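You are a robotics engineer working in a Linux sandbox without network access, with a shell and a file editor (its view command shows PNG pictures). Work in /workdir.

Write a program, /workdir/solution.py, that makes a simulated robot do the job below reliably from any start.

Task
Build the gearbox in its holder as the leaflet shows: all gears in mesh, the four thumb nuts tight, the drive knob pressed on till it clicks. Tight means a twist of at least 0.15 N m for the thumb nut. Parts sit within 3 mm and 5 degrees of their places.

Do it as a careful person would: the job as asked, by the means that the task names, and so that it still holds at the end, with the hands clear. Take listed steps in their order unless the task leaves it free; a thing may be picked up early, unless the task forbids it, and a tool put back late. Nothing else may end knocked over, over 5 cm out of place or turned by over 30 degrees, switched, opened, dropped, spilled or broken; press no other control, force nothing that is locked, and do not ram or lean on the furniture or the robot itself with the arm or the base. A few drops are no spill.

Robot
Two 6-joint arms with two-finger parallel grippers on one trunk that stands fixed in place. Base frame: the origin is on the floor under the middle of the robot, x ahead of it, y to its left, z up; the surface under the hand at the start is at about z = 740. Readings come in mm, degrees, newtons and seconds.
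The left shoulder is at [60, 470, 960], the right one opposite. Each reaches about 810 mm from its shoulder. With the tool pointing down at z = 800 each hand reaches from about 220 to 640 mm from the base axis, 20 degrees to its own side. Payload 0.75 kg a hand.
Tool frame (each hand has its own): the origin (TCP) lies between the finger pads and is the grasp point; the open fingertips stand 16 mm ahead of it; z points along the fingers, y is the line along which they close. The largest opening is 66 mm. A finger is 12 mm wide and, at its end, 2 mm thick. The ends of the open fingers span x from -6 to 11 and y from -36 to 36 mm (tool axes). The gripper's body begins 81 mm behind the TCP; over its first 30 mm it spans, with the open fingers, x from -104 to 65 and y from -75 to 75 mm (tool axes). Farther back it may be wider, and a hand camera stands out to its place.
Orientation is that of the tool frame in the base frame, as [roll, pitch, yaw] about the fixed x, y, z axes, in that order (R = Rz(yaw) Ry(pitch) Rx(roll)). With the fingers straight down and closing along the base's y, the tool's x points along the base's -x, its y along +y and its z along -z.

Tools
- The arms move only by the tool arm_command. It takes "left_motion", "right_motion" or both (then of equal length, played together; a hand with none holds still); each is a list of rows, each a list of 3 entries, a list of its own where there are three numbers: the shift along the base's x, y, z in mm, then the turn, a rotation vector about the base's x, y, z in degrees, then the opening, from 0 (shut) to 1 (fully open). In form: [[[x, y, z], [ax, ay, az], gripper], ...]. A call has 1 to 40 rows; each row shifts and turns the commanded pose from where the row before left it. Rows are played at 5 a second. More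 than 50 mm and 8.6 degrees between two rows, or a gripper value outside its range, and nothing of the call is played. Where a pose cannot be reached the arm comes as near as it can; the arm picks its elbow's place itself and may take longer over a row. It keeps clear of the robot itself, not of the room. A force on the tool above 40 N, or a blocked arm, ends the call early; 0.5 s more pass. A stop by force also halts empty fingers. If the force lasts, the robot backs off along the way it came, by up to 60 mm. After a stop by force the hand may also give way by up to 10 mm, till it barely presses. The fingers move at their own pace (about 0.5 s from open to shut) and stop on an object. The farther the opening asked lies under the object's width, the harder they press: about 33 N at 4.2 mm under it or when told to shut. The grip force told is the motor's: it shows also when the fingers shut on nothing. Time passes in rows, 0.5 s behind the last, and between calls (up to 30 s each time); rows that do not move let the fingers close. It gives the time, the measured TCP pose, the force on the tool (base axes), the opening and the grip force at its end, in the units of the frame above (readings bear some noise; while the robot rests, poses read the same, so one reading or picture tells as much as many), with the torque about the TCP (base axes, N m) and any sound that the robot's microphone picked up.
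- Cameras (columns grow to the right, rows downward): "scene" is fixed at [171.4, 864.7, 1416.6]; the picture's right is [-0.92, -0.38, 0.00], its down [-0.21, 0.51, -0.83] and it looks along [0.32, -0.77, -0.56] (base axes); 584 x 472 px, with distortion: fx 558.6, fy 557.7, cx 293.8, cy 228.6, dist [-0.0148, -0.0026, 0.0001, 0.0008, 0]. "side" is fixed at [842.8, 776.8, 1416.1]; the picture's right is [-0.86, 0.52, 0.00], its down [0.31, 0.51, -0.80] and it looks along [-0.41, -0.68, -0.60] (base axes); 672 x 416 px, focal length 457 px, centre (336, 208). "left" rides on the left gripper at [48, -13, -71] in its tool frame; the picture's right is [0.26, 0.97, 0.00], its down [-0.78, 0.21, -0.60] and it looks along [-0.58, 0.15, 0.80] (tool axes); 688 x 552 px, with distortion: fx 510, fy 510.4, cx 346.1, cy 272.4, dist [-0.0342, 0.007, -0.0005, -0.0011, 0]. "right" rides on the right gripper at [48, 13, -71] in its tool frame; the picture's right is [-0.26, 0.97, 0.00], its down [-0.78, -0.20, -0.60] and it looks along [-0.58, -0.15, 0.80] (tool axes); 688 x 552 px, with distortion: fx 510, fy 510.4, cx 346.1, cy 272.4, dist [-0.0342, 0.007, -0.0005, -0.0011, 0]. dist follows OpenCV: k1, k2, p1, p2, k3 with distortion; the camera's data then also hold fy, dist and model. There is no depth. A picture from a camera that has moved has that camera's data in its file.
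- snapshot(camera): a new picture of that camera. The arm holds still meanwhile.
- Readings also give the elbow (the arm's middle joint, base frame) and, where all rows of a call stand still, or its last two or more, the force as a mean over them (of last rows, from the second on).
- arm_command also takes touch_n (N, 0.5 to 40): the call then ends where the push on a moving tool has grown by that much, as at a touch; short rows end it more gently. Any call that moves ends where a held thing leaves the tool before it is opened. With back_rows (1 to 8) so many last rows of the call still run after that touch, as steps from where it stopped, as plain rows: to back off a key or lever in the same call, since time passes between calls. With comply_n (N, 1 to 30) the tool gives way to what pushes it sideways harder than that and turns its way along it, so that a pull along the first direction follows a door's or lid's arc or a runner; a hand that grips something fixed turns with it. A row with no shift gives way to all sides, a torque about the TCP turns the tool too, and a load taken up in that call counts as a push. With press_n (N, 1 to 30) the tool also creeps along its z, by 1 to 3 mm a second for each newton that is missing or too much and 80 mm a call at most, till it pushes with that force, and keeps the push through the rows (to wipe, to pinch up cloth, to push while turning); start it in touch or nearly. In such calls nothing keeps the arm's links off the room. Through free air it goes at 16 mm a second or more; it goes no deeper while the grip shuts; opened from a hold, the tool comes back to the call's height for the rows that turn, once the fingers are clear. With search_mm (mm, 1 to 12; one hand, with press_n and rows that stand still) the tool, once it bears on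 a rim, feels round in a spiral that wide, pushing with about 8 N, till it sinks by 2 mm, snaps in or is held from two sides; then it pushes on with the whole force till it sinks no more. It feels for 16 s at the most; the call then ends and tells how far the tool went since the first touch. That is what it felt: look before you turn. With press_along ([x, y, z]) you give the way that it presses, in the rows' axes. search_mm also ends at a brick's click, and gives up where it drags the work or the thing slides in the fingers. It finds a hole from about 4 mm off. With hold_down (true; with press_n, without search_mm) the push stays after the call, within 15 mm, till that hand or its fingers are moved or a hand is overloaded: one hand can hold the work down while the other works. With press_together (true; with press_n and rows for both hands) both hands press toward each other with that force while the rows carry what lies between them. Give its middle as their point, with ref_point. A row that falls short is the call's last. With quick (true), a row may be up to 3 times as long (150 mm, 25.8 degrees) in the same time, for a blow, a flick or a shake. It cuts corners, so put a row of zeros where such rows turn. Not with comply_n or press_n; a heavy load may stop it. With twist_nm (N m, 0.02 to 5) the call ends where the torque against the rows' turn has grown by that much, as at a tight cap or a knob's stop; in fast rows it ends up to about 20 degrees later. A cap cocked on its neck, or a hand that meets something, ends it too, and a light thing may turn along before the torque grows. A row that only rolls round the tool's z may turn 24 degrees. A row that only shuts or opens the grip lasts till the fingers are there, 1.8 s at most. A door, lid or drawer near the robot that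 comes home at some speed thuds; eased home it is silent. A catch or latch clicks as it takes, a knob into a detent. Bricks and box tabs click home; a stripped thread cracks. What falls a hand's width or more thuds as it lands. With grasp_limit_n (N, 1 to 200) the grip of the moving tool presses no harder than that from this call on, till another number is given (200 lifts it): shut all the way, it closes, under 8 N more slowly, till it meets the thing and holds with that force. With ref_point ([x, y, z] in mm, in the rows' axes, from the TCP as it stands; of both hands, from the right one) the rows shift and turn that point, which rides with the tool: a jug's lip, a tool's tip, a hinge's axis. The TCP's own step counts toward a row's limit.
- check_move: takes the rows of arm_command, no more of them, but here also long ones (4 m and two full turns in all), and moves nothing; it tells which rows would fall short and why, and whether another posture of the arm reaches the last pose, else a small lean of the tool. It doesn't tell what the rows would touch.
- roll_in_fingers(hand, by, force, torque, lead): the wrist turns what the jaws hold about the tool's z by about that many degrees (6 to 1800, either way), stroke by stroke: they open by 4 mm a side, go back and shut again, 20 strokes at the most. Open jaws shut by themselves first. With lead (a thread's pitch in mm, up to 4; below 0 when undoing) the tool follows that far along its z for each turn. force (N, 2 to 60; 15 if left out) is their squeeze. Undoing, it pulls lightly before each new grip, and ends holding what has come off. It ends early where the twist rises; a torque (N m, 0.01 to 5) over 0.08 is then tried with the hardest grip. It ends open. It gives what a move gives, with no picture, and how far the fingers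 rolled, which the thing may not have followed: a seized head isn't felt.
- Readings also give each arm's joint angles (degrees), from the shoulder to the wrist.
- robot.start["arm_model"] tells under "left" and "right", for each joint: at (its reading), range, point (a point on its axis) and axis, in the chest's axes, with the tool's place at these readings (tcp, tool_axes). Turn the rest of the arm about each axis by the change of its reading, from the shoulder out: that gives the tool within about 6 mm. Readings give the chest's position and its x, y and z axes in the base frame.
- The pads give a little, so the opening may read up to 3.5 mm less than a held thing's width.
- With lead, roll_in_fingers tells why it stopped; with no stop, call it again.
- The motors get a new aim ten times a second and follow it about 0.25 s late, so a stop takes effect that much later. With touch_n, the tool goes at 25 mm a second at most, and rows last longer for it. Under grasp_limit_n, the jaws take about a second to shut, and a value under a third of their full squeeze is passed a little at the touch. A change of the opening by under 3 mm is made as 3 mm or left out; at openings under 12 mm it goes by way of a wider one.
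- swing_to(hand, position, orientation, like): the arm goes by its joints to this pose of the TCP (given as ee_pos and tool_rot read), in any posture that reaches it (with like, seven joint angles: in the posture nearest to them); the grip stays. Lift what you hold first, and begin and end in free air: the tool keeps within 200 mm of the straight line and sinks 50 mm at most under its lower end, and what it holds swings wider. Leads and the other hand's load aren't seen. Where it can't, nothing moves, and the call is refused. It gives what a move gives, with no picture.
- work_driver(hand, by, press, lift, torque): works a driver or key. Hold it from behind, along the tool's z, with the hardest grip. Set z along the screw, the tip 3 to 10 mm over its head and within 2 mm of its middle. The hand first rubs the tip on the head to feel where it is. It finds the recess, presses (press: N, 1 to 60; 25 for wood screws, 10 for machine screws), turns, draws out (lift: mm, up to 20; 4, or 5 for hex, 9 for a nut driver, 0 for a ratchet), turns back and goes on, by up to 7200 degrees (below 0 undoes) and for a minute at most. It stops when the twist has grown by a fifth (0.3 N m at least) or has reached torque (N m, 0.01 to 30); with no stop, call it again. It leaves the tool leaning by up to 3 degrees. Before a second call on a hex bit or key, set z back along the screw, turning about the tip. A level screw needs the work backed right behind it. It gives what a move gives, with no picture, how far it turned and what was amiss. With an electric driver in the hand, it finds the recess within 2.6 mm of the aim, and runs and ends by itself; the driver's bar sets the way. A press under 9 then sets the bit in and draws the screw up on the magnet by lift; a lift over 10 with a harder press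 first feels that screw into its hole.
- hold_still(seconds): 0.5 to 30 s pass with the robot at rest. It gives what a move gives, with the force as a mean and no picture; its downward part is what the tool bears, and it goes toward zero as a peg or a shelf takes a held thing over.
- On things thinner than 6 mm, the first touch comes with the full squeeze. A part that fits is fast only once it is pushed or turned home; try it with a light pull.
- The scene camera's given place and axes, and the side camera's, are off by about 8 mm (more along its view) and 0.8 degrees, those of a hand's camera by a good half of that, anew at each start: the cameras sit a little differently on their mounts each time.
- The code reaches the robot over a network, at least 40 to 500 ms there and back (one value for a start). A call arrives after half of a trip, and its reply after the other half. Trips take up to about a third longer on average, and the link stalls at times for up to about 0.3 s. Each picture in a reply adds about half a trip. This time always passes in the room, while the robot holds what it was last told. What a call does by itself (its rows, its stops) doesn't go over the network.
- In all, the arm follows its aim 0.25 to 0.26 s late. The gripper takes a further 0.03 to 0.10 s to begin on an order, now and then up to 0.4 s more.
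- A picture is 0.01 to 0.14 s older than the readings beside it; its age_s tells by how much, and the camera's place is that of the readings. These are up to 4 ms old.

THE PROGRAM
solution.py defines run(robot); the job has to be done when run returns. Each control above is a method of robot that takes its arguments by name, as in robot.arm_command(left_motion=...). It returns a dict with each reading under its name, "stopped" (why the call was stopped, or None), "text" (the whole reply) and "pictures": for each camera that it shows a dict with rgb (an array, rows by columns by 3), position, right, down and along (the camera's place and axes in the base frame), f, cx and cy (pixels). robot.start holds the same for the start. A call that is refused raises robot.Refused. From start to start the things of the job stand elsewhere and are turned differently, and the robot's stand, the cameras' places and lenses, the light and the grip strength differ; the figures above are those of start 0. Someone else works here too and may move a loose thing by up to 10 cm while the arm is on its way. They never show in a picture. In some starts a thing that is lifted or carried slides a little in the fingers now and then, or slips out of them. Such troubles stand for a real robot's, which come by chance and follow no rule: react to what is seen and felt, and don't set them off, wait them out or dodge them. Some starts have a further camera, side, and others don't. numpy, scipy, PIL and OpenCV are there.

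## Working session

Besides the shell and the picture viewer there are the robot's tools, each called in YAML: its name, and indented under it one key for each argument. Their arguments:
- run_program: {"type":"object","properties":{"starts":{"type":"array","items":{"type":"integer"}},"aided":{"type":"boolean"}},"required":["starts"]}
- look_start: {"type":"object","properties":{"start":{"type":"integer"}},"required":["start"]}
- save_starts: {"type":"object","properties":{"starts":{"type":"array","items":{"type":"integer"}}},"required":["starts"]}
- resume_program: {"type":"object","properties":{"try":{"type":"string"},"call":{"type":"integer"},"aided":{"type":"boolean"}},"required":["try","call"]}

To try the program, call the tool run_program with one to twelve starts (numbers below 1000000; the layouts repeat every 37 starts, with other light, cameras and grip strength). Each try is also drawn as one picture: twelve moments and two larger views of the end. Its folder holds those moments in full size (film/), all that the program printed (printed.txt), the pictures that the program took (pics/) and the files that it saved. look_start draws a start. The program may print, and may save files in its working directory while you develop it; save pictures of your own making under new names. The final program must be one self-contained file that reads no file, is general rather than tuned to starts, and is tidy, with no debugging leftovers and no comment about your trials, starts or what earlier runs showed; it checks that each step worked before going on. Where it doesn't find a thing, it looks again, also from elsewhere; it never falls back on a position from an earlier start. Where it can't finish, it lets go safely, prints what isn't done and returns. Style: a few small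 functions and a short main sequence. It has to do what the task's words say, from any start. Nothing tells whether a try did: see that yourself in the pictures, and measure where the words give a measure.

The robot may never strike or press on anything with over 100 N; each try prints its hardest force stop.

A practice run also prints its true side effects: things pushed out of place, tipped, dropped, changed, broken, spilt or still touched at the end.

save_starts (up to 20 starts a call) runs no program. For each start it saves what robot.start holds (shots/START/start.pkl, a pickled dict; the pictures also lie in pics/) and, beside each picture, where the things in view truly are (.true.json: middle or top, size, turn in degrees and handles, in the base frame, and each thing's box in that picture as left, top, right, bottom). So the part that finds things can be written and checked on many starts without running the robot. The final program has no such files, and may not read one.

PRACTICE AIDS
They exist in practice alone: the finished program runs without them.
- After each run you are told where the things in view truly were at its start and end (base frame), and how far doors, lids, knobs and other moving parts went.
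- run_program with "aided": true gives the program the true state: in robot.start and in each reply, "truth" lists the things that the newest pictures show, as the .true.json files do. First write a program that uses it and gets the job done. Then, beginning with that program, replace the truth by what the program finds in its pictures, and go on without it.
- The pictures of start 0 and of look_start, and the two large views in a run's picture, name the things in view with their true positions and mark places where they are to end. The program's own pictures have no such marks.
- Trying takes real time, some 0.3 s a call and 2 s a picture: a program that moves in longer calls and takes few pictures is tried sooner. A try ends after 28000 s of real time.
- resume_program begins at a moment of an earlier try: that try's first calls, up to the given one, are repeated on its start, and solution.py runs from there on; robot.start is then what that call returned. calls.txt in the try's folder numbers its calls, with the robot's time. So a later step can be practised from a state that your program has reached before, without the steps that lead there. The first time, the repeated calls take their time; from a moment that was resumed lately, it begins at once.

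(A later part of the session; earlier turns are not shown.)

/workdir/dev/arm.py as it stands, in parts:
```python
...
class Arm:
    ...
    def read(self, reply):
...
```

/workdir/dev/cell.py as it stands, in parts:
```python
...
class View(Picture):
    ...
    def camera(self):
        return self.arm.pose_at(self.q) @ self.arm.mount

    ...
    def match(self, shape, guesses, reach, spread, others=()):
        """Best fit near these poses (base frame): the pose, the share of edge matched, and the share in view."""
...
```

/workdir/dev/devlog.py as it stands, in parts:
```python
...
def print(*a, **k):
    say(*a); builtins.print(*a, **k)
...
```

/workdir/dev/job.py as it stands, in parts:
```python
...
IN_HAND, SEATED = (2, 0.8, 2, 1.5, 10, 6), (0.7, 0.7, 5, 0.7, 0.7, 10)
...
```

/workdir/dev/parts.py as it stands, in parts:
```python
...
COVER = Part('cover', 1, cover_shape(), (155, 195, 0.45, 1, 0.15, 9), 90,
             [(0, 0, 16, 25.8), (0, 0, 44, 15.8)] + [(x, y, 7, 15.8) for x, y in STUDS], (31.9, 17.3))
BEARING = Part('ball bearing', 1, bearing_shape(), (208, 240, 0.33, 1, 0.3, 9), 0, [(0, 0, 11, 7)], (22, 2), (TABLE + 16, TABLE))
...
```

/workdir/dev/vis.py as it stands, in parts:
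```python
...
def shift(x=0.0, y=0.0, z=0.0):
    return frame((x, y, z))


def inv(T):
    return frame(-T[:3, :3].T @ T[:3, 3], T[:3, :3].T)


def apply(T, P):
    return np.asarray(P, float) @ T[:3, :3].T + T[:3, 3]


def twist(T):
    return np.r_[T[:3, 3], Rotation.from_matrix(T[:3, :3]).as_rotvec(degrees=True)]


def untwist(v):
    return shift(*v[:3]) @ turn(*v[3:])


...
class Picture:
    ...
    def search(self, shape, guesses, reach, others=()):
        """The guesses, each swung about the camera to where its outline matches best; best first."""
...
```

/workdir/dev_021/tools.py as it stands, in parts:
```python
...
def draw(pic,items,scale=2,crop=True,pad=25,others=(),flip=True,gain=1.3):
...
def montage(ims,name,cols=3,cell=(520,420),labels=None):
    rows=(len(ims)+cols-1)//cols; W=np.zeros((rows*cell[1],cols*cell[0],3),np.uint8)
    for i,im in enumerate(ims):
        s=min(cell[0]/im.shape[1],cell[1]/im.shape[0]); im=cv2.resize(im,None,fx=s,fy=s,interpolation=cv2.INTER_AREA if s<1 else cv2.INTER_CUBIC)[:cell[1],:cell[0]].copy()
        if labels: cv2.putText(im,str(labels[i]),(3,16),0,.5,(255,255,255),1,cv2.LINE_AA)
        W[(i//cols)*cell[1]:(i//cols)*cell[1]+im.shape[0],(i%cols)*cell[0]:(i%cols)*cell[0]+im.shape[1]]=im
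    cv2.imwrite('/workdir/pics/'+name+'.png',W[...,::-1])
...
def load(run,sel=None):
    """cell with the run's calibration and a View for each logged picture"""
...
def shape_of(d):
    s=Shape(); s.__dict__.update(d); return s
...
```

View /workdir/pics/b.png

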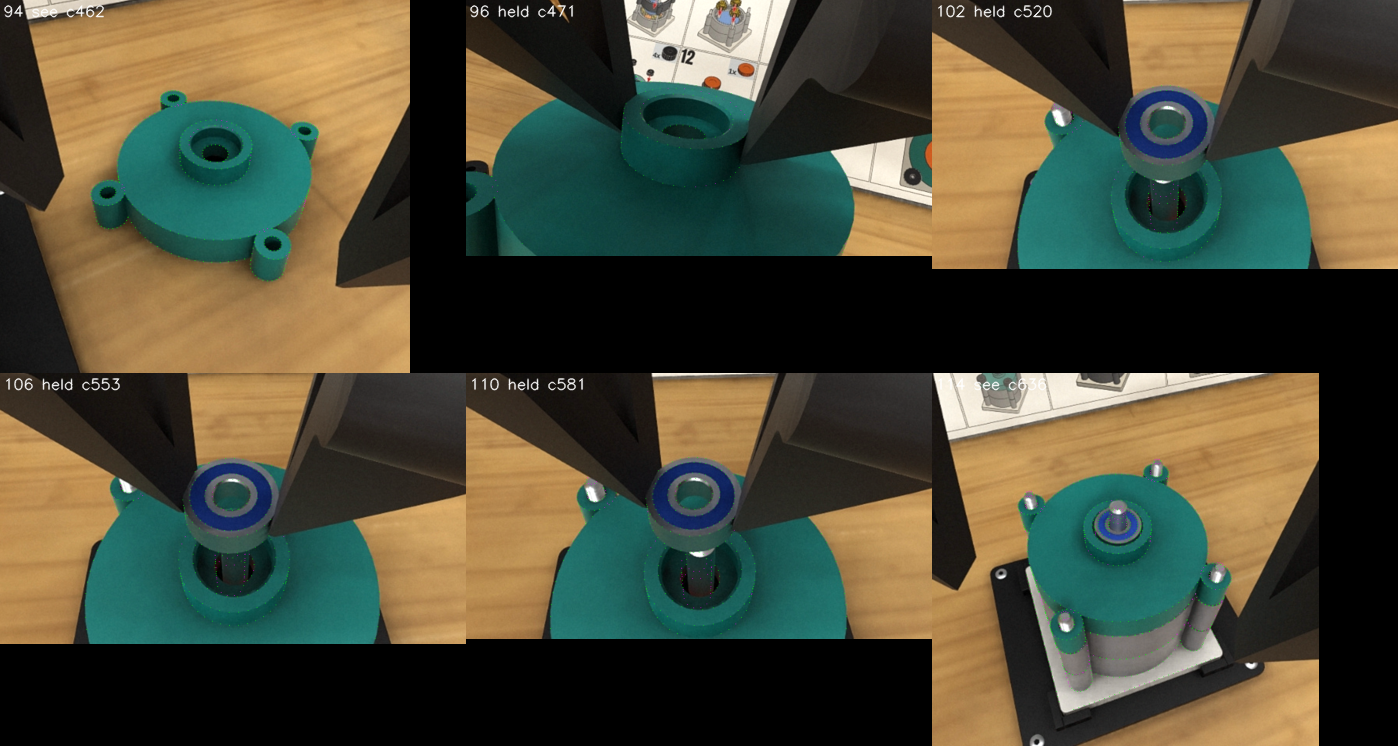

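View /workdir/pics/a.png

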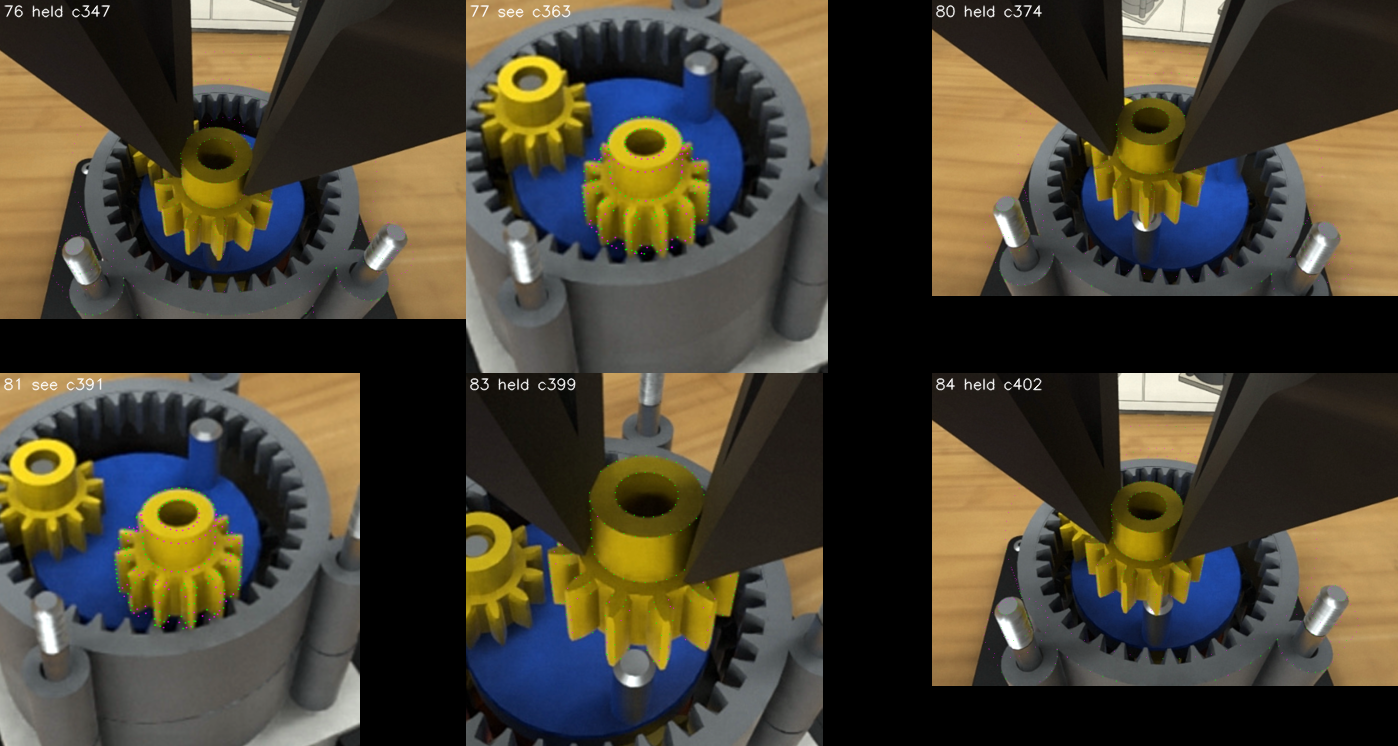

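```bash
cd /workdir; sed -n 372,392p runs/024_start8/log.txt | cut -c1-150; echo; sed -n 120,142p runs/024_start9/log.txt | cut -c1-150;echo;  sed -n 566,586p runs/024_start9/log.txt | cut -c1-150; echo; sed -n 238,254p runs/024_start17/log.txt | cut -c1-150; grep -l -E 'left the tool|not in the fingers|thud' runs/*/printed.txt
```

```text
  core [ 0.02  0.34 -0.02 -0.05 -0.03 -1.34] [  -0.27    0.12   18.58   -0.07    0.03 -115.24] share 0.88 256
== planet gear 4: call 319 t 651 cpu 84 real 1295
   move [ 0.05 -0.17 -0.05 -0.05  0.13 -0.22] [ 1.  1. -1. -0.  1.  0.] [ 0.18 -0.39  1.96] F -1.2
  [pic 72 call 321 t 655]
  see planet gear [-0.13 -0.36 -0.05 -0.   -0.01  1.04] share 0.82 seen 1.00
  grip left merit -12.2 lean 35 swing -31 [644.37 169.53 739.9 ]
   move [-0.01  0.04  0.11  0.06 -0.09  0.09] [ 1.  1.  1. -1. -1.  1.] [-0.96  0.19 -0.71] F 1.9
   move [ 0.1  -0.01  0.27 -0.39 -0.38  0.76] [-0.  1. -0. -1. -1.  1.] [-0.19  0.44 -0.79] F 2.9
   line [ 0.16 -0.55] [-0.06 -0.39 -0.31] h 7.8 F 2.9
  at pick [-2.22  1.13 -1.9  -0.26 -0.21 -0.14] F 1.9
planet gear: it is not in the fingers
== setback 1: call 326 t 667 cpu 85 real 1317
   move [-0.25  0.34 -0.83 -0.02  0.53 -0.04] [ 0.  0.  1.  1. -1. -1.] [1.64 1.37 0.86] F 2.8
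  [pic 73 call 329 t 672]
  closer planet gear [621.53 250.76 740.33]
   move [-0.06  0.17 -0.45  0.02  0.49 -0.21] [ 1.  0.  1. -0.  0.  0.] [0.29 0.5  0.65] F 2.6
  [pic 74 call 331 t 675]
   move [-0.01  0.21 -0.59  0.22  0.36 -0.28] [ 0.  1. -1. -0.  1.  0.] [ 1.27 -0.13  0.96] F 0.2
  [pic 75 call 333 t 678]
  see planet gear [-0.46  0.08 -0.17  0.   -0.03  0.17] share 0.84 seen 1.00
  grip left merit -10.1 lean 15 swing 3 [621.1  251.03 740.26]

   move [ 0.05  0.11 -0.34 -0.09  0.18  0.11] [ 1. -1.  1.  0. -1. -0.] [ 1.12 -0.41  0.66] F -1.7
  [pic 44 call 119 t 204]
  see ring gear [ 0.46 -0.2   0.19  0.    0.03 -0.  ] share 0.93 seen 1.00
  grip left merit -10.8 lean 30 swing 20 [571.01 266.69 739.6 ]
   move [-0.15 -0.12  0.18  0.75  0.2  -0.96] [-0.  1.  1.  1. -1. -1.] [-0.65 -0.24  0.72] F 3.2
   move [ 0.04 -0.09  0.05  0.79 -0.36 -0.87] [-0.  1.  0.  1. -1. -1.] [1.85 0.06 0.41] F 3.2
   line [0.93 0.54] [-0.12 -0.35  0.09] h 5.8 F 3.2
  at pick [ 0.31 -0.59 -0.52  0.05  0.18  0.11] F 3.0
   move [-0.16 -0.13 -0.12 -0.21  0.61  0.03] [ 0. -1. -0. -1.  1.  1.] [ 0.18 -0.94  1.13] F -5.4
  [pic 45 call 125 t 213]
  in hand [ 0.61  0.45  1.02 -0.19 -0.09 -3.47] share 0.75 7 width 8.6
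  !! 126 ['stopped in row 5 (left hand): the held thing left the tool; the commanded pose is now the measured one'] ['pictures']
ring gear: the left arm stopped in row 5 (left hand): the held thing left the tool; the commanded pose is now the measured one
== setback 1: call 126 t 215 cpu 39 real 399
Trying again: it is not in the fingers
   move [ 0.07 -0.1   0.21  0.27 -0.31 -0.3 ] [-1.  1. -1. -1.  1.  1.] [ 0.06 -1.38 -0.21] F -0.1
  [pic 46 call 129 t 218]
  closer ring gear [574.05 325.3  739.66]
   move [ 0.06 -0.14  0.56 -0.14  0.05 -0.2 ] [ 1.  1. -0.  0. -1.  0.] [-1.58 -0.1  -0.18] F 1.2
  [pic 47 call 131 t 221]
   move [ 0.1   0.18 -0.15 -0.18  0.18  0.18] [ 0.  1. -1. -0.  1.  0.] [-0.06 -0.25 -0.75] F 0.8
  [pic 48 call 133 t 223]
  see ring gear [ 0.22 -0.17 -0.    0.01  0.03  0.01] share 0.94 seen 1.00

  casing [-0.29  0.07  0.58  0.06 -0.31 -0.02] share 0.83 864
  core [-0.29  0.96 -0.   -0.01 -0.    0.  ] [  -0.65   -0.02   47.4    -0.01    0.01 -125.63] share 0.84 38
== ball bearing 1: call 473 t 767 cpu 86 real 1576
   move [ 0.01  0.11 -0.24  0.03  0.32 -0.34] [-0. -1.  1.  0. -1.  0.] [ 0.03 -0.23  0.15] F -1.9
  [pic 96 call 475 t 772]
  see thumb nut [ 0.86 -0.15 -0.3   0.   -0.01 -0.13] share 0.90 seen 1.00
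  grip right merit -8.9 lean 20 swing 1 [456.85 -84.09 739.58]
   move [ 0.07 -0.18  0.05  0.04  0.12  0.06] [-1.  1.  1.  0. -1. -1.] [ 0.26 -0.8   1.26] F 2.3
   move [-0.06  0.07  0.1   0.1   0.02  0.04] [ 0.  1.  0.  0. -1. -0.] [-1.24  0.38 -0.78] F 2.3
   line [-0.49 -0.42] [-0.03  0.04  0.07] h 8.2 F 2.3
  at pick [-0.43  0.63  0.18 -0.   -0.04  0.09] F 2.6
thumb nut: it is not in the fingers
== setback 2: call 479 t 780 cpu 91 real 1602
   move [ 0.1   0.2  -0.02 -0.06  0.42  0.24] [ 1. -1. -0.  0.  1.  1.] [-1.64 -0.49 -1.48] F -3.8
  [pic 97 call 481 t 782]
   move [ 0.02  0.2  -0.09  0.1   0.08  0.31] [ 1.  1. -1. -0.  0. -1.] [-0.23 -0.04 -1.39] F -0.1
  [pic 98 call 483 t 788]
  see thumb nut [ 0.01  0.42 -0.48 -0.   -0.02 -0.58] share 0.91 seen 1.00
  grip right merit -8.9 lean 25 swing -2 [406.27 -21.87 739.3 ]
   move [ 0.1   0.05  0.29  0.35 -0.6  -0.15] [-1.  1.  1. -1. -1.  1.] [-0.64 -1.58 -1.09] F 2.8
   move [-0.15  0.1  -0.1  -0.1   0.08 -0.05] [ 0.  1.  0.  0. -1. -0.] [-0.2   1.64 -0.59] F 2.6

   move [-0.25  0.04  0.19  0.16  0.13 -0.4 ] [-1. -1.  1. -1.  1.  0.] [-1.47  0.93 -1.2 ] F -3.1
  [pic 66 call 221 t 455]
  see planet gear [-0.43 -0.2   0.1  -0.02  0.   -0.11] share 0.79 seen 1.00
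  grip left merit -9.2 lean 0 swing 6 [276.51 158.62 740.09]
   move [ 0.11 -0.07  0.17 -0.09 -0.28  0.05] [ 1.  1.  1.  1. -1. -1.] [ 0.01 -0.5  -0.15] F 3.1
   move [ 0.07 -0.02 -0.08 -0.07  0.12  0.2 ] [ 0.  1.  0. -0. -1.  0.] [ 0.27 -0.14  0.42] F 2.7
   line [-0.06  0.08] [ 0.02  0.13 -0.19] h 6.7 F 2.7
  at pick [-0.86 -0.15 -0.19 -0.05 -0.43 -0.35] F 3.6
planet gear: it is not in the fingers
== setback 1: call 225 t 464 cpu 73 real 743
   move [-0.06  0.01  0.07  0.16  0.28 -0.12] [-1. -1. -1. -1.  1.  1.] [-1.24 -0.31 -0.43] F -4.9
  [pic 67 call 227 t 466]
   move [ 0.01  0.14  0.07  0.04 -0.19  0.02] [ 1. -1.  1.  0. -1.  1.] [ 0.14 -0.16 -1.07] F -1.7
  [pic 68 call 229 t 475]
  see planet gear [ 0.14  0.07  0.24 -0.03 -0.02 -0.12] share 0.83 seen 1.00
  grip left merit -9.2 lean 0 swing -6 [287.82 256.13 740.28]
   move [ 0.14  0.02  0.04 -0.14 -0.14  0.49] [ 1.  1.  1. -0. -1.  1.] [ 0.08 -0.49 -0.25] F 4.1
runs/017_start6/printed.txt
runs/020_start12/printed.txt
runs/021_start1/printed.txt
runs/021_start14/printed.txt
runs/021_start27/printed.txt
runs/021_start3/printed.txt
runs/021_start5/printed.txt
runs/021_start6/printed.txt
runs/023_start31/printed.txt
runs/023_start36/printed.txt
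runs/024_start17/printed.txt
runs/024_start3/printed.txt
runs/024_start8/printed.txt
runs/024_start9/printed.txt
```

```bash
cd /workdir; grep -n -E 'left the tool|not in the fingers|thud' runs/017_start6/printed.txt runs/020*/printed.txt runs/021*/printed.txt runs/023*/printed.txt | cut -c1-190; cat dev/tools.py
```

```text
runs/017_start6/printed.txt:445:    raise Setback('not in the fingers')
runs/017_start6/printed.txt:446:<run_path>.Setback: not in the fingers
runs/020_start12/printed.txt:136:  !! 677 ['stopped in row 10 (left hand): the held thing left the tool; the commanded pose is now the measured one'] ['pictures']
runs/020_start12/printed.txt:137:the left arm was stopped: stopped in row 10 (left hand): the held thing left the tool; the commanded pose is now the measured one
runs/021_start1/printed.txt:498:planet gear: it is not in the fingers
runs/021_start14/printed.txt:486:planet gear: it is not in the fingers
runs/021_start14/printed.txt:728:  !! 579 ['stopped in row 6 (right hand): the held thing left the tool; the commanded pose is now the measured one'] ['pictures']
runs/021_start14/printed.txt:729:cover: the right arm stopped in row 6 (right hand): the held thing left the tool; the commanded pose is now the measured one
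runs/021_start14/printed.txt:732:Not done: it is not in the fingers.
runs/021_start27/printed.txt:729:  !! 630 ['heard: thud'] ['heard', 'pictures']
runs/021_start27/printed.txt:908:  !! 807 ['heard: thud'] ['heard', 'pictures']
runs/021_start3/printed.txt:295:planet gear: it is not in the fingers
runs/021_start5/printed.txt:578:planet gear: it is not in the fingers
runs/021_start5/printed.txt:1299:  !! 1114 ['heard: thud'] ['heard', 'pictures']
runs/021_start6/printed.txt:661:thumb nut: it is not in the fingers
runs/023_start31/printed.txt:98:planet gear: it is not in the fingers
runs/023_start36/printed.txt:384:  !! 472 ['stopped in row 1 (left hand): the held thing left the tool; the commanded pose is now the measured one'] ['pictures']
runs/023_start36/printed.txt:385:Trying again: the left arm stopped in row 1 (left hand): the held thing left the tool; the commanded pose is now the measured one
from vis import *
import pickle
from scipy.optimize import least_squares
def campose(p):
    R=np.array([p['right'],p['down'],p['along']]).T
    U,_,V=np.linalg.svd(R); return frame(p['position'],U@V)
def toolpose(rd,h): return frame(rd[h+'_ee_pos'],Rotation.from_euler('xyz',rd[h+'_tool_rot'],degrees=True).as_matrix())
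def draw(pic,items,scale=2,crop=True,pad=25,others=(),flip=True,gain=1.3):
    im=cv2.resize(np.clip(pic.rgb*float(gain),0,255).astype(np.uint8),None,fx=scale,fy=scale,interpolation=cv2.INTER_CUBIC); A=[]
    for k,(sh,T) in enumerate(items):
        _,P,uv,n=pic.outline(sh,T,[it for j,it in enumerate(items) if j!=k]+list(others))
        if not len(uv): continue
        off,st=pic.find_edges(uv,n,2); A.append(uv)
        for (u,v),o,s in zip(uv,off,st):
            cv2.circle(im,(int(((u+.5)*scale-.5)*16),int(((v+.5)*scale-.5)*16)),14,(0,255,0) if abs(o)<1 and s>2.5 else (255,0,255),-1,cv2.LINE_AA,4)
    if crop and A:
        A=np.vstack(A); a=np.maximum(A.min(0)-pad,0)*scale; b=(A.max(0)+pad)*scale
        im=im[int(a[1]):int(b[1]),int(a[0]):int(b[0])]
    return np.ascontiguousarray(im[::-1,::-1] if flip else im)
def montage(ims,name,cols=3,cell=(520,420),labels=None):
    rows=(len(ims)+cols-1)//cols; W=np.zeros((rows*cell[1],cols*cell[0],3),np.uint8)
    for i,im in enumerate(ims):
        s=min(cell[0]/im.shape[1],cell[1]/im.shape[0]); im=cv2.resize(im,None,fx=s,fy=s,interpolation=cv2.INTER_AREA if s<1 else cv2.INTER_CUBIC)[:cell[1],:cell[0]].copy()
        if labels: cv2.putText(im,str(labels[i]),(3,16),0,.5,(255,255,255),1,cv2.LINE_AA)
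        W[(i//cols)*cell[1]:(i//cols)*cell[1]+im.shape[0],(i%cols)*cell[0]:(i%cols)*cell[0]+im.shape[1]]=im
    cv2.imwrite('/workdir/pics/'+name+'.png',W[...,::-1])
def fitshape(make,par,free,views,reaches=(4,3,2,2),spread=(20,20,20,5,5,5),verbose=True):
    """views: list of [pic,T,others]; Gauss-Newton over shape parameters and poses"""
    par=dict(par)
    for reach in reaches:
        sh=make(**par); S=[make(**{**par,k:par[k]+.01}) for k in free]; n=len(free)
        H=np.eye(n)/4.; b=np.zeros(n); keep=[]
        for v in views:
            pic,T,oth=v
            T,share,_=pic.fit(sh,T,spread,oth,(reach,)); v[1]=T
            idx,P,uv,nr=pic.outline(sh,T,oth)
            if len(idx)<12: continue
            off,st=pic.find_edges(uv,nr,reach); w=np.clip((st-1.5)/5,0,1)/(1+(off/(.25*reach+.1))**2)
            eye=inv(T)[:3,3]
            Js=np.array([((pic.project(apply(T,s.samples(eye)[0][idx]))-uv)*nr).sum(1)/.01 for s in S]).T
            Jp=np.array([((pic.project(apply(T@untwist(e*.01),P))-uv)*nr).sum(1)/.01 for e in np.eye(6)]).T
            A=Jp.T@(Jp*w[:,None])+np.diag(1/np.square(spread)); B=Jp.T@(Js*w[:,None]); r=Jp.T@(w*off)
            H+=Js.T@(Js*w[:,None])-B.T@np.linalg.solve(A,B); b+=Js.T@(w*off)-B.T@np.linalg.solve(A,r); keep.append((v,A,B,r,share))
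        d=np.linalg.solve(H,b)
        for k,x in zip(free,d): par[k]+=x
        for v,A,B,r,_ in keep: v[1]=v[1]@untwist(np.linalg.solve(A,r-B@d))
    if verbose: print({k:f'{par[k]:.2f}±{s:.2f}' for k,s in zip(free,np.sqrt(np.diag(np.linalg.inv(H))))},'share',np.round([k[4] for k in keep],2) if len(keep)<16 else np.round(np.percentile([k[4] for k in keep],[0,25,50,100]),2))
    return par

def load(run,sel=None):
    """cell with the run's calibration and a View for each logged picture"""
    import cell as C
    D=pickle.load(open(f'/workdir/runs/{run}/log.pkl','rb'))
    class Rb: start=pickle.load(open('/workdir/shots/0/start.pkl','rb'))
    c=C.Cell(Rb); c.holder=D['holder']; A={a.name:a for a in c.arms}
    for h,e in D['cal'].items(): A[h].set_errors(np.r_[e[0],e[1],np.zeros(5)] if len(e)==2 else e)
    if run in('011_start0','011_start21'):
        x=pickle.load(open('k5.pkl','rb'))[run[-1]=='1']; A['left'].set_errors(x[4:21]); A['right'].set_errors(x[22:39]); c.holder=shift(*x[:3])@turn(z=x[3])
    V=[]
    for i,l in enumerate(D['log']):
        if sel is not None and i not in sel: V.append(None); continue
        if l['pic']['rgb'].ndim<3: l['pic']['rgb']=cv2.imdecode(l['pic']['rgb'],1)
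        a=A[l['cam']]; a.q=l['q']; a.width=l['width']; a.look=lambda l=l:l['pic']
        v=C.View(a); v.tag=l['tag']; v.log=l; V.append(v)
    return c,V,D
np.set_printoptions(suppress=True,precision=2,linewidth=170)
def show(v,gain=1.3): return np.clip(v.rgb[::-1,::-1]*gain,0,255).astype(np.uint8)

def shape_of(d):
    s=Shape(); s.__dict__.update(d); return s
def calls(run):
    """per call: hand, aims (true command, joints) of its rows, q before, q after, reply, options"""
    import cell as C
    c,_,D=load(run,[]); A={a.name:a for a in c.arms}; cmd={}; out=[]; last={}
    for n,k,kw,r in D['trace']:
        if k=='swing_to':
            h=kw['hand']; cmd[h]=frame(kw['position'],Rotation.from_euler('xyz',kw['orientation'],degrees=True).as_matrix()); rows=[[[0,0,0],[0,0,0],0]]
        elif k=='arm_command': h='left' if 'left_motion' in kw else 'right'; rows=kw[h+'_motion']
        else: continue
        a=A[h]; aims=[]
        if h in cmd:
            for p,w,g in rows:
                cmd[h]=frame(cmd[h][:3,3]+np.round(p,1),(turn(*np.round(w,2))@cmd[h])[:3,:3]); aims.append(C.solve_joints(inv(shift(*a.shoulder))@cmd[h])[0])
        a.read(r)
        if aims: out.append(dict(n=n,hand=h,kind=k,aims=np.array(aims),q0=last.get(h,a.q),q=a.q,r=r,kw=kw,arm=a))
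        last[h]=a.q
        if r['stopped']: cmd.pop(h,None)
    return out
```

```bash
cd /workdir/dev; cat > t5.py <<'E'
import sys,re
for run in sys.argv[1:]:
    L=open(f'/workdir/runs/{run}/log.txt').read().split('== down')
    if len(L)<2: continue
    print(run); cur=''
    for l in L[1].split('\n'):
        if 'strokes' in l: p=l.split(); cur=f'  {p[1][0]} lean {p[4]} {p[5]}:'; f=[]
        elif 'turned' in l: cur+=' %d'%round(100*float(re.search(r'felt (\S+)',l)[1]))
        elif 'nut at' in l: cur+=' <%.1f>'%float(l.split()[2])
        elif '!!' in l and 'left the' in l: cur+=' LEFT'
        elif l.startswith('== tight'): print(cur)
E
python3 t5.py 024_start{0,1,8,9,10,11,13,16,31}
```

```text
024_start0
  l lean 40 60: <77.4> -1 -3 4 -3 -3 4 -5 -4 3 -5 -2 5 -1 6 16 24 19 34 <76.9>
  l lean 0 220: <77.7> 1 3 -1 5 1 1 -5 1 1 -1 3 0 4 3 4 8 7 12 13 20 28 22 <76.4>
  l lean 35 100: <77.3> -1 -5 -1 -1 3 2 -5 1 6 4 3 -1 -2 9 32 26 <77.1>
  l lean 35 100: <77.2> 1 -4 -3 1 6 0 -4 -2 3 2 5 -8 1 2 3 2 -3 -3 7 23 16 27 <77.0>
  l lean 40 60: <76.9> 9 20 31 10 19 <76.7>
  l lean 0 220: <76.2> 37 26 <76.2>
  l lean 35 100: <76.9> 35 4 29 <76.5>
  l lean 35 100: <76.7> 29 14 18 36 <76.6>
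024_start1
  l lean 0 220: <77.5> -3 -1 -1 -1 -1 2 -3 1 1 2 -2 -3 1 4 1 0 -1 2 4 4 0 -1 -2 0 -1 1 0 3 4 4 5 10 25 29 23 <76.7>
  l lean 35 80: <77.3> -1 -9 -3 -2 0 -4 0 3 0 -6 4 5 -4 -1 0 8 6 -1 9 19 5 20 3 22 <76.7>
  l lean 25 120: <77.3> -2 0 -6 -3 -4 -2 2 0 -2 1 -3 2 -1 3 -6 -1 3 -1 0 -2 5 23 29 14 <76.9>
  l lean 25 120: <77.5> 2 1 -3 -3 -4 -1 4 1 -2 -1 3 -1 -1 -1 -6 0 -1 -1 5 10 23 17 28 <77.1>
  l lean 0 220: <75.9> 11 13 1 LEFT 0 17 16 -8 LEFT -2 13 21 36 <75.6>
  l lean 35 80: <76.4> 32 11 30 <76.1>
  l lean 25 120: <76.3> 13 26 8 10 28 13 18 <76.2>
  l lean 25 120: <76.8> 20 28 9 24 <76.5>
024_start8
  l lean 0 220: <77.2> -1 -1 -3 1 5 2 1 5 2 4 0 0 0 -1 3 0 -2 0 0 3 1 -1 6 3 7 22 15 30 <76.4>
  l lean 35 80: <77.7> -4 -6 -4 -1 -1 -11 1 0 -1 -6 -2 -1 2 -7 -3 4 -1 -3 1 3 5 1 11 23 18 15 16 <76.8>
  l lean 25 100: <77.2> -2 -4 -1 -1 4 -2 -3 -3 -1 2 -4 0 -1 -2 2 -2 -3 -3 -2 2 13 25 14 28 <76.7>
  l lean 25 120: <77.4> 0 0 -4 -4 -2 8 3 0 -4 -3 0 3 1 -1 -5 -1 1 -1 1 -5 -5 -3 -3 10 24 20 26 <77.1>
  l lean 0 220: <76.0> 16 17 29 12 22 <76.3>
  l lean 35 80: <76.5> 14 19 8 24 19 <76.2>
  l lean 25 100: <76.5> 33 7 19 27 <76.1>
  l lean 25 120: <76.5> 9 20 19 9 25 <76.1>
024_start9
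  l lean 30 100: <77.4> 2 -1 -8 -2 1 -2 -1 -9 1 2 1 -3 -6 2 -4 0 -1 0 13 17 33 26 <77.0>
  r lean 35 80: <77.2> 2 -7 1 -1 -2 -4 -2 4 5 -3 2 4 2 -1 10 13 16 13 28 28 <76.6>
  l lean 35 80: <77.4> -2 -10 -2 -1 -1 -9 -2 -1 -2 -7 2 2 2 -8 0 0 3 9 36 13 11 18 18 <76.9>
  r lean 30 100: <77.4> 1 -3 -1 0 4 0 -5 -2 2 2 1 -5 -2 -2 4 2 -2 10 28 21 31 <76.8>
  l lean 30 100: <76.5> 19 33 6 23 <76.3>
  r lean 35 80: <76.5> 29 11 20 16 <76.3>
  l lean 35 80: <76.4> 18 22 23 <76.3>
  r lean 30 100: <76.4> 38 17 28 <76.4>
024_start10
  l lean 0 220: <77.5> 0 0 -3 -1 3 2 -1 3 -6 -4 -3 -2 0 1 1 3 1 1 0 2 2 1 -1 1 10 17 24 44 <76.2>
  l lean 35 80: <77.8> 0 -9 -1 2 -4 -6 -1 -2 0 -9 1 2 -5 -8 -1 2 4 -3 0 8 5 3 4 17 31 12 34 <76.9>
  l lean 25 100: <77.5> -1 -5 -8 -1 1 -2 -1 -5 0 1 -2 0 -7 0 2 -2 -5 -6 1 17 37 32 <76.8>
  l lean 25 120: <77.3> 3 -2 -3 -3 1 2 -2 0 -7 -3 0 0 2 1 -6 0 -2 11 33 17 36 <76.6>
  l lean 0 220: <76.2> 30 24 36 <76.0>
  l lean 35 80: <76.5> 18 28 20 <76.5>
  l lean 25 100: <76.5> 19 34 20 <76.4>
  l lean 25 120: <76.5> 25 28 29 <76.3>
024_start11
  r lean 30 140: <77.3> 2 2 -3 -2 1 -1 8 1 1 -3 -7 0 2 3 3 -1 1 6 17 30 13 14 <76.7>
  r lean 30 140: <77.4> 1 2 0 -4 2 4 4 -1 6 -2 -2 -2 2 0 2 6 3 0 7 9 16 19 22 18 <76.9>
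  r lean 0 220: <77.2> -1 3 0 1 3 0 1 -2 2 5 0 -1 2 1 4 4 3 11 20 32 14 23 <76.0>
  r lean 35 80: <77.7> -2 -5 -1 11 -1 -7 -1 3 4 -2 1 3 -4 -8 -1 0 -1 -8 -2 7 -6 -5 -1 4 0 -6 -2 18 27 4 24 <75.4>
  r lean 30 140: <76.0> 17 20 29 <75.8>
  r lean 30 140: <76.5> 33 11 17 22 <76.2>
  r lean 0 220: <75.8> 23 18 32 <75.9>
  r lean 35 80: <75.6> 27 13 32 <75.8>
024_start13
  l lean 30 100: <77.4> -3 -1 -1 -2 -1 1 -1 -1 1 1 0 -2 -4 0 1 6 15 22 26 <76.9>
  l lean 0 220: <77.3> -1 0 -2 5 0 -5 -1 3 0 -1 1 5 1 1 3 5 4 7 13 20 21 27 <75.6>
  l lean 0 220: <77.2> 0 -2 -2 0 -3 -4 2 -3 -2 0 -2 0 -1 -3 0 5 -2 1 0 7 22 33 <76.3>
  l lean 0 220: <77.3> -1 -2 -5 -3 -2 1 1 1 0 1 1 -1 2 4 -1 -2 -1 1 -1 12 26 36 <76.4>
  l lean 30 100: <76.6> 21 31 <76.3>
  l lean 0 220: <75.9> 34 29 <76.3>
  l lean 0 220: <76.2> 21 35 <76.0>
  l lean 0 220: <76.4> 25 30 14 34 <76.3>
024_start16
  l lean 35 80: <77.4> 0 -6 4 1 1 -9 -1 3 -2 -5 -1 -2 0 -8 -2 -1 1 -5 7 11 12 18 23 33 <76.6>
  l lean 0 220: <77.1> 5 1 2 2 1 0 0 2 0 -4 -2 2 1 1 4 7 8 5 11 9 10 12 17 22 37 <76.1>
  l lean 25 120: <77.1> 2 1 -7 0 -1 0 2 -1 -1 2 1 1 -2 0 -5 2 0 8 12 26 23 22 <76.7>
  l lean 30 120: <77.3> -1 2 -2 -5 -3 2 1 3 -3 -1 1 8 0 -1 -7 0 0 1 0 0 6 8 36 10 24 <76.8>
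  l lean 35 80: <76.7> 33 3 21 <76.3>
  l lean 0 220: <75.8> 14 32 18 23 <76.0>
  l lean 25 120: <76.4> 30 11 25 <76.3>
  l lean 30 120: <76.5> 24 28 1 23 <76.0>
024_start31
  l lean 35 80: <77.4> 2 -3 -1 4 4 -7 -2 1 1 -6 -2 1 -1 -4 -1 3 -2 -10 -2 -3 1 -3 3 3 1 0 20 18 29 <76.5>
  l lean 0 220: <77.3> -1 -1 6 5 2 5 -1 -1 1 -1 3 3 5 1 3 7 2 8 8 4 8 10 19 27 34 <75.8>
  l lean 25 120: <77.7> 2 0 -4 -2 7 4 1 1 -5 -2 3 5 0 -2 -4 1 5 -2 0 -1 -3 2 -1 17 30 -8 LEFT -4 21 <75.2>
  l lean 30 120: <77.1> 1 0 1 -1 8 7 3 2 -5 0 0 5 -1 2 0 -6 4 6 5 2 -1 -1 -2 2 4 1 13 13 31 25 <76.5>
  l lean 35 80: <76.1> 23 15 10 28 <76.2>
  l lean 0 220: <76.0> 8 33 14 20 28 <75.9>
  l lean 25 120: <75.6> 29 20 32 <75.7>
  l lean 30 120: <76.0> 44 8 17 28 <75.9>
```

```bash
cd /workdir/dev; cat > t6.py <<'E'
# is_seated pictures: height by fit vs height where the line of sight passes the seat's axis
import sys,re,pickle,numpy as np,collections
from vis import *
np.set_printoptions(suppress=True,precision=1,linewidth=200)
R=collections.defaultdict(list)
for run in sys.argv[1:]:
    L=open(f'/workdir/runs/{run}/log.txt').read().split('\n'); D=pickle.load(open(f'/workdir/runs/{run}/log.pkl','rb'))['log']
    for i,l in enumerate(L):
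        m=re.match(r'  \[pic (\d+)',l)
        if not m or not L[i+1].startswith('  see'): continue
        j=i+1
        while L[j+1].startswith('  see'): j+=1
        if not (L[j+1].startswith('  casing') or L[j+1].startswith('== not')): continue
        name=re.match(r'  see ([a-z ]+) \[',L[j])[1]; v=np.array(re.search(r'\[(.*)\]',L[j])[1].split(),float); share=float(L[j].split()[-3])
        T=D[int(m[1])]['fits'][j-i-1][1]; eye=apply(untwist(v),inv(T)[:3,3]); d=eye-v[:3]
        t=-(v[:2]@d[:2])/(d[:2]@d[:2]); p=v[:3]+t*d
        R[name].append((v[2],p[2],np.hypot(*p[:2]),share,np.degrees(np.arctan2(np.hypot(*d[:2]),d[2])),L[j+1].startswith('== not'),run,m[1]))
for n,a in R.items():
    ok=np.array([r[:5] for r in a if not r[5]])
    print(n,len(ok),'fit z',np.percentile(ok[:,0],[0,50,100]),'axis z',np.percentile(ok[:,1],[0,10,50,90,100]),'miss',np.percentile(ok[:,2],[50,100]),'share',np.percentile(ok[:,3],[0,50])*100,'view',np.percentile(ok[:,4],[0,50,100]))
    for r in a:
        if r[5] or abs(r[1])>2.5 or abs(r[0])>1.5: print('    ',np.array(r[:5]),r[5:])
E
python3 t6.py 024_start{0,1,3,8,9,10,11,13,15,16,17,31}; grep -h '  core' ../runs/024_start*/log.txt | python3 -c "
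import sys,re,numpy as np,collections
R=collections.defaultdict(list)
for l in sys.stdin:
    v=np.array(re.findall(r'\[(.*?)\]',l)[1].split(),float); s=float(l.split()[-2])
    if s>.55: R[round(v[2]/28)].append(np.hypot(*v[:2]))
for k,a in R.items(): print(k,len(a),np.percentile(a,[50,75,90,97,100]).round(1))"
```

```text
output carrier 12 fit z [-0.1  0.2  0.6] axis z [-1.7 -0.6  1.1  2.   2.1] miss [0.4 0.9] share [84.  87.5] view [28.8 29.5 38.2]
ring gear 22 fit z [0.3 0.5 0.9] axis z [-0.7  0.3  0.9  1.6  1.9] miss [0.2 0.8] share [78. 89.] view [29.5 34.  41.5]
planet gear 66 fit z [-0.1  0.7  1.3] axis z [-0.3  0.8  1.6  3.1  5. ] miss [0.4 1.5] share [74. 82.] view [31.6 35.2 47.8]
     [ 0.2  2.7  0.1  0.8 45.2] (False, '024_start0', '81')
     [ 0.7  3.7  1.5  0.8 32.5] (False, '024_start1', '51')
     [ 0.4  2.7  0.4  0.8 36.6] (False, '024_start1', '79')
     [ 0.3  3.   0.5  0.8 38.8] (False, '024_start3', '80')
     [ 0.8  5.   0.2  0.8 33.7] (False, '024_start8', '55')
     [ 1.   3.1  0.3  0.8 34.2] (False, '024_start8', '78')
     [ 0.1  3.1  0.4  0.8 40. ] (False, '024_start9', '83')
     [13.7 11.1  1.8  0.7 36.7] (True, '024_start10', '77')
     [14.  12.4  1.8  0.6 36.7] (True, '024_start10', '81')
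     [ 1.1  3.1  1.   0.8 34.8] (False, '024_start11', '79')
     [10.5 12.8  0.9  0.7 35.1] (True, '024_start13', '59')
     [10.5 11.4  0.7  0.7 33.3] (True, '024_start16', '63')
     [ 1.1  3.3  1.   0.8 35.8] (False, '024_start17', '71')
     [ 0.4  3.2  0.4  0.8 32.8] (False, '024_start31', '61')
middle carrier 10 fit z [0.2 0.4 0.7] axis z [-2.  -0.1  1.1  2.2  2.3] miss [0.6 1.5] share [84. 91.] view [31.6 32.5 39.5]
sun gear 10 fit z [-0.1  0.9  1.8] axis z [-1.2 -1.1  2.   2.7  2.8] miss [1.  1.5] share [71.  77.5] view [31.6 32.6 40.9]
     [ 0.8  2.8  0.   0.8 32.9] (False, '024_start3', '90')
     [ 1.8 -1.1  0.3  0.8 32.5] (False, '024_start13', '93')
     [ 0.8  2.6  0.2  0.8 32.6] (False, '024_start31', '87')
cover 10 fit z [-0.4  0.1  0.6] axis z [-0.8 -0.5  0.4  1.4  1.6] miss [0.3 0.8] share [81. 88.] view [34.3 34.7 48.9]
ball bearing 9 fit z [-1.   0.3  0.8] axis z [0.2 0.6 1.3 2.5 2.6] miss [0.5 0.7] share [90. 95.] view [35.5 36.4 51.1]
     [ 4.1  0.8  0.1  0.9 42.8] (True, '024_start3', '98')
     [ 4.8 10.8  1.2  0.7 37.2] (True, '024_start3', '100')
     [-1.   2.6  0.5  0.9 36.7] (False, '024_start13', '114')
     [ 0.2  2.5  0.5  0.9 36.2] (False, '024_start16', '113')
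thumb nut 36 fit z [-0.6 -0.   0.5] axis z [-1.9 -1.  -0.4  0.2  0.4] miss [0.2 0.5] share [86. 91.] view [34.4 35.5 45.4]
0 110 [0.4 0.6 0.8 1.  1.9]
1 102 [0.7 1.  1.2 1.6 2.1]
2 86 [0.6 1.  1.6 5.  5.4]
```

```bash
cd /workdir/dev; cat > q15.py <<'E'
from tools import *
from last import *
c,V,D=load('024_start3',[98]); v=V[98]
F=[(shape_of(s),T) for s,T in v.log['fits']]
for sh,T in F: print(twist(inv(c.holder)@v.camera@T))
cov=[(COVER.shape,c.holder@shift(z=60))]
for z in (-2,0,2,4,6):
    T,share,seen=v.match(BEARING.shape,[c.holder@shift(z=79+z)],12,SEATED,cov); print(z,twist(inv(c.holder)@T),share,seen)
montage([draw(v,[f],8,pad=14,others=[v.fingers,(COVER.shape,inv(v.camera)@cov[0][1])]) for f in F],'a',2,(600,560))
E
python3 q15.py
```

```text
[   0.94   -0.57   78.78   -0.31    0.09 -128.69]
[   2.56    1.99   83.21   -0.16   -0.1  -126.66]
-2 [-2.03 -1.68 77.16 -0.33  0.31 10.35] 0.9245283018867925 0.8111888111888111
0 [-0.7  -0.6  78.95 -0.17  0.16  2.47] 0.8740157480314961 0.8951048951048951
2 [ 0.09  0.03 79.98 -0.14  0.14 -0.01] 0.8818897637795275 0.8881118881118881
4 [ 1.58  1.24 81.96 -0.01  0.11  6.82] 0.88 0.8741258741258742
6 [ 3.25  2.59 84.16 -0.    0.18 -2.86] 0.832 0.8741258741258742
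```

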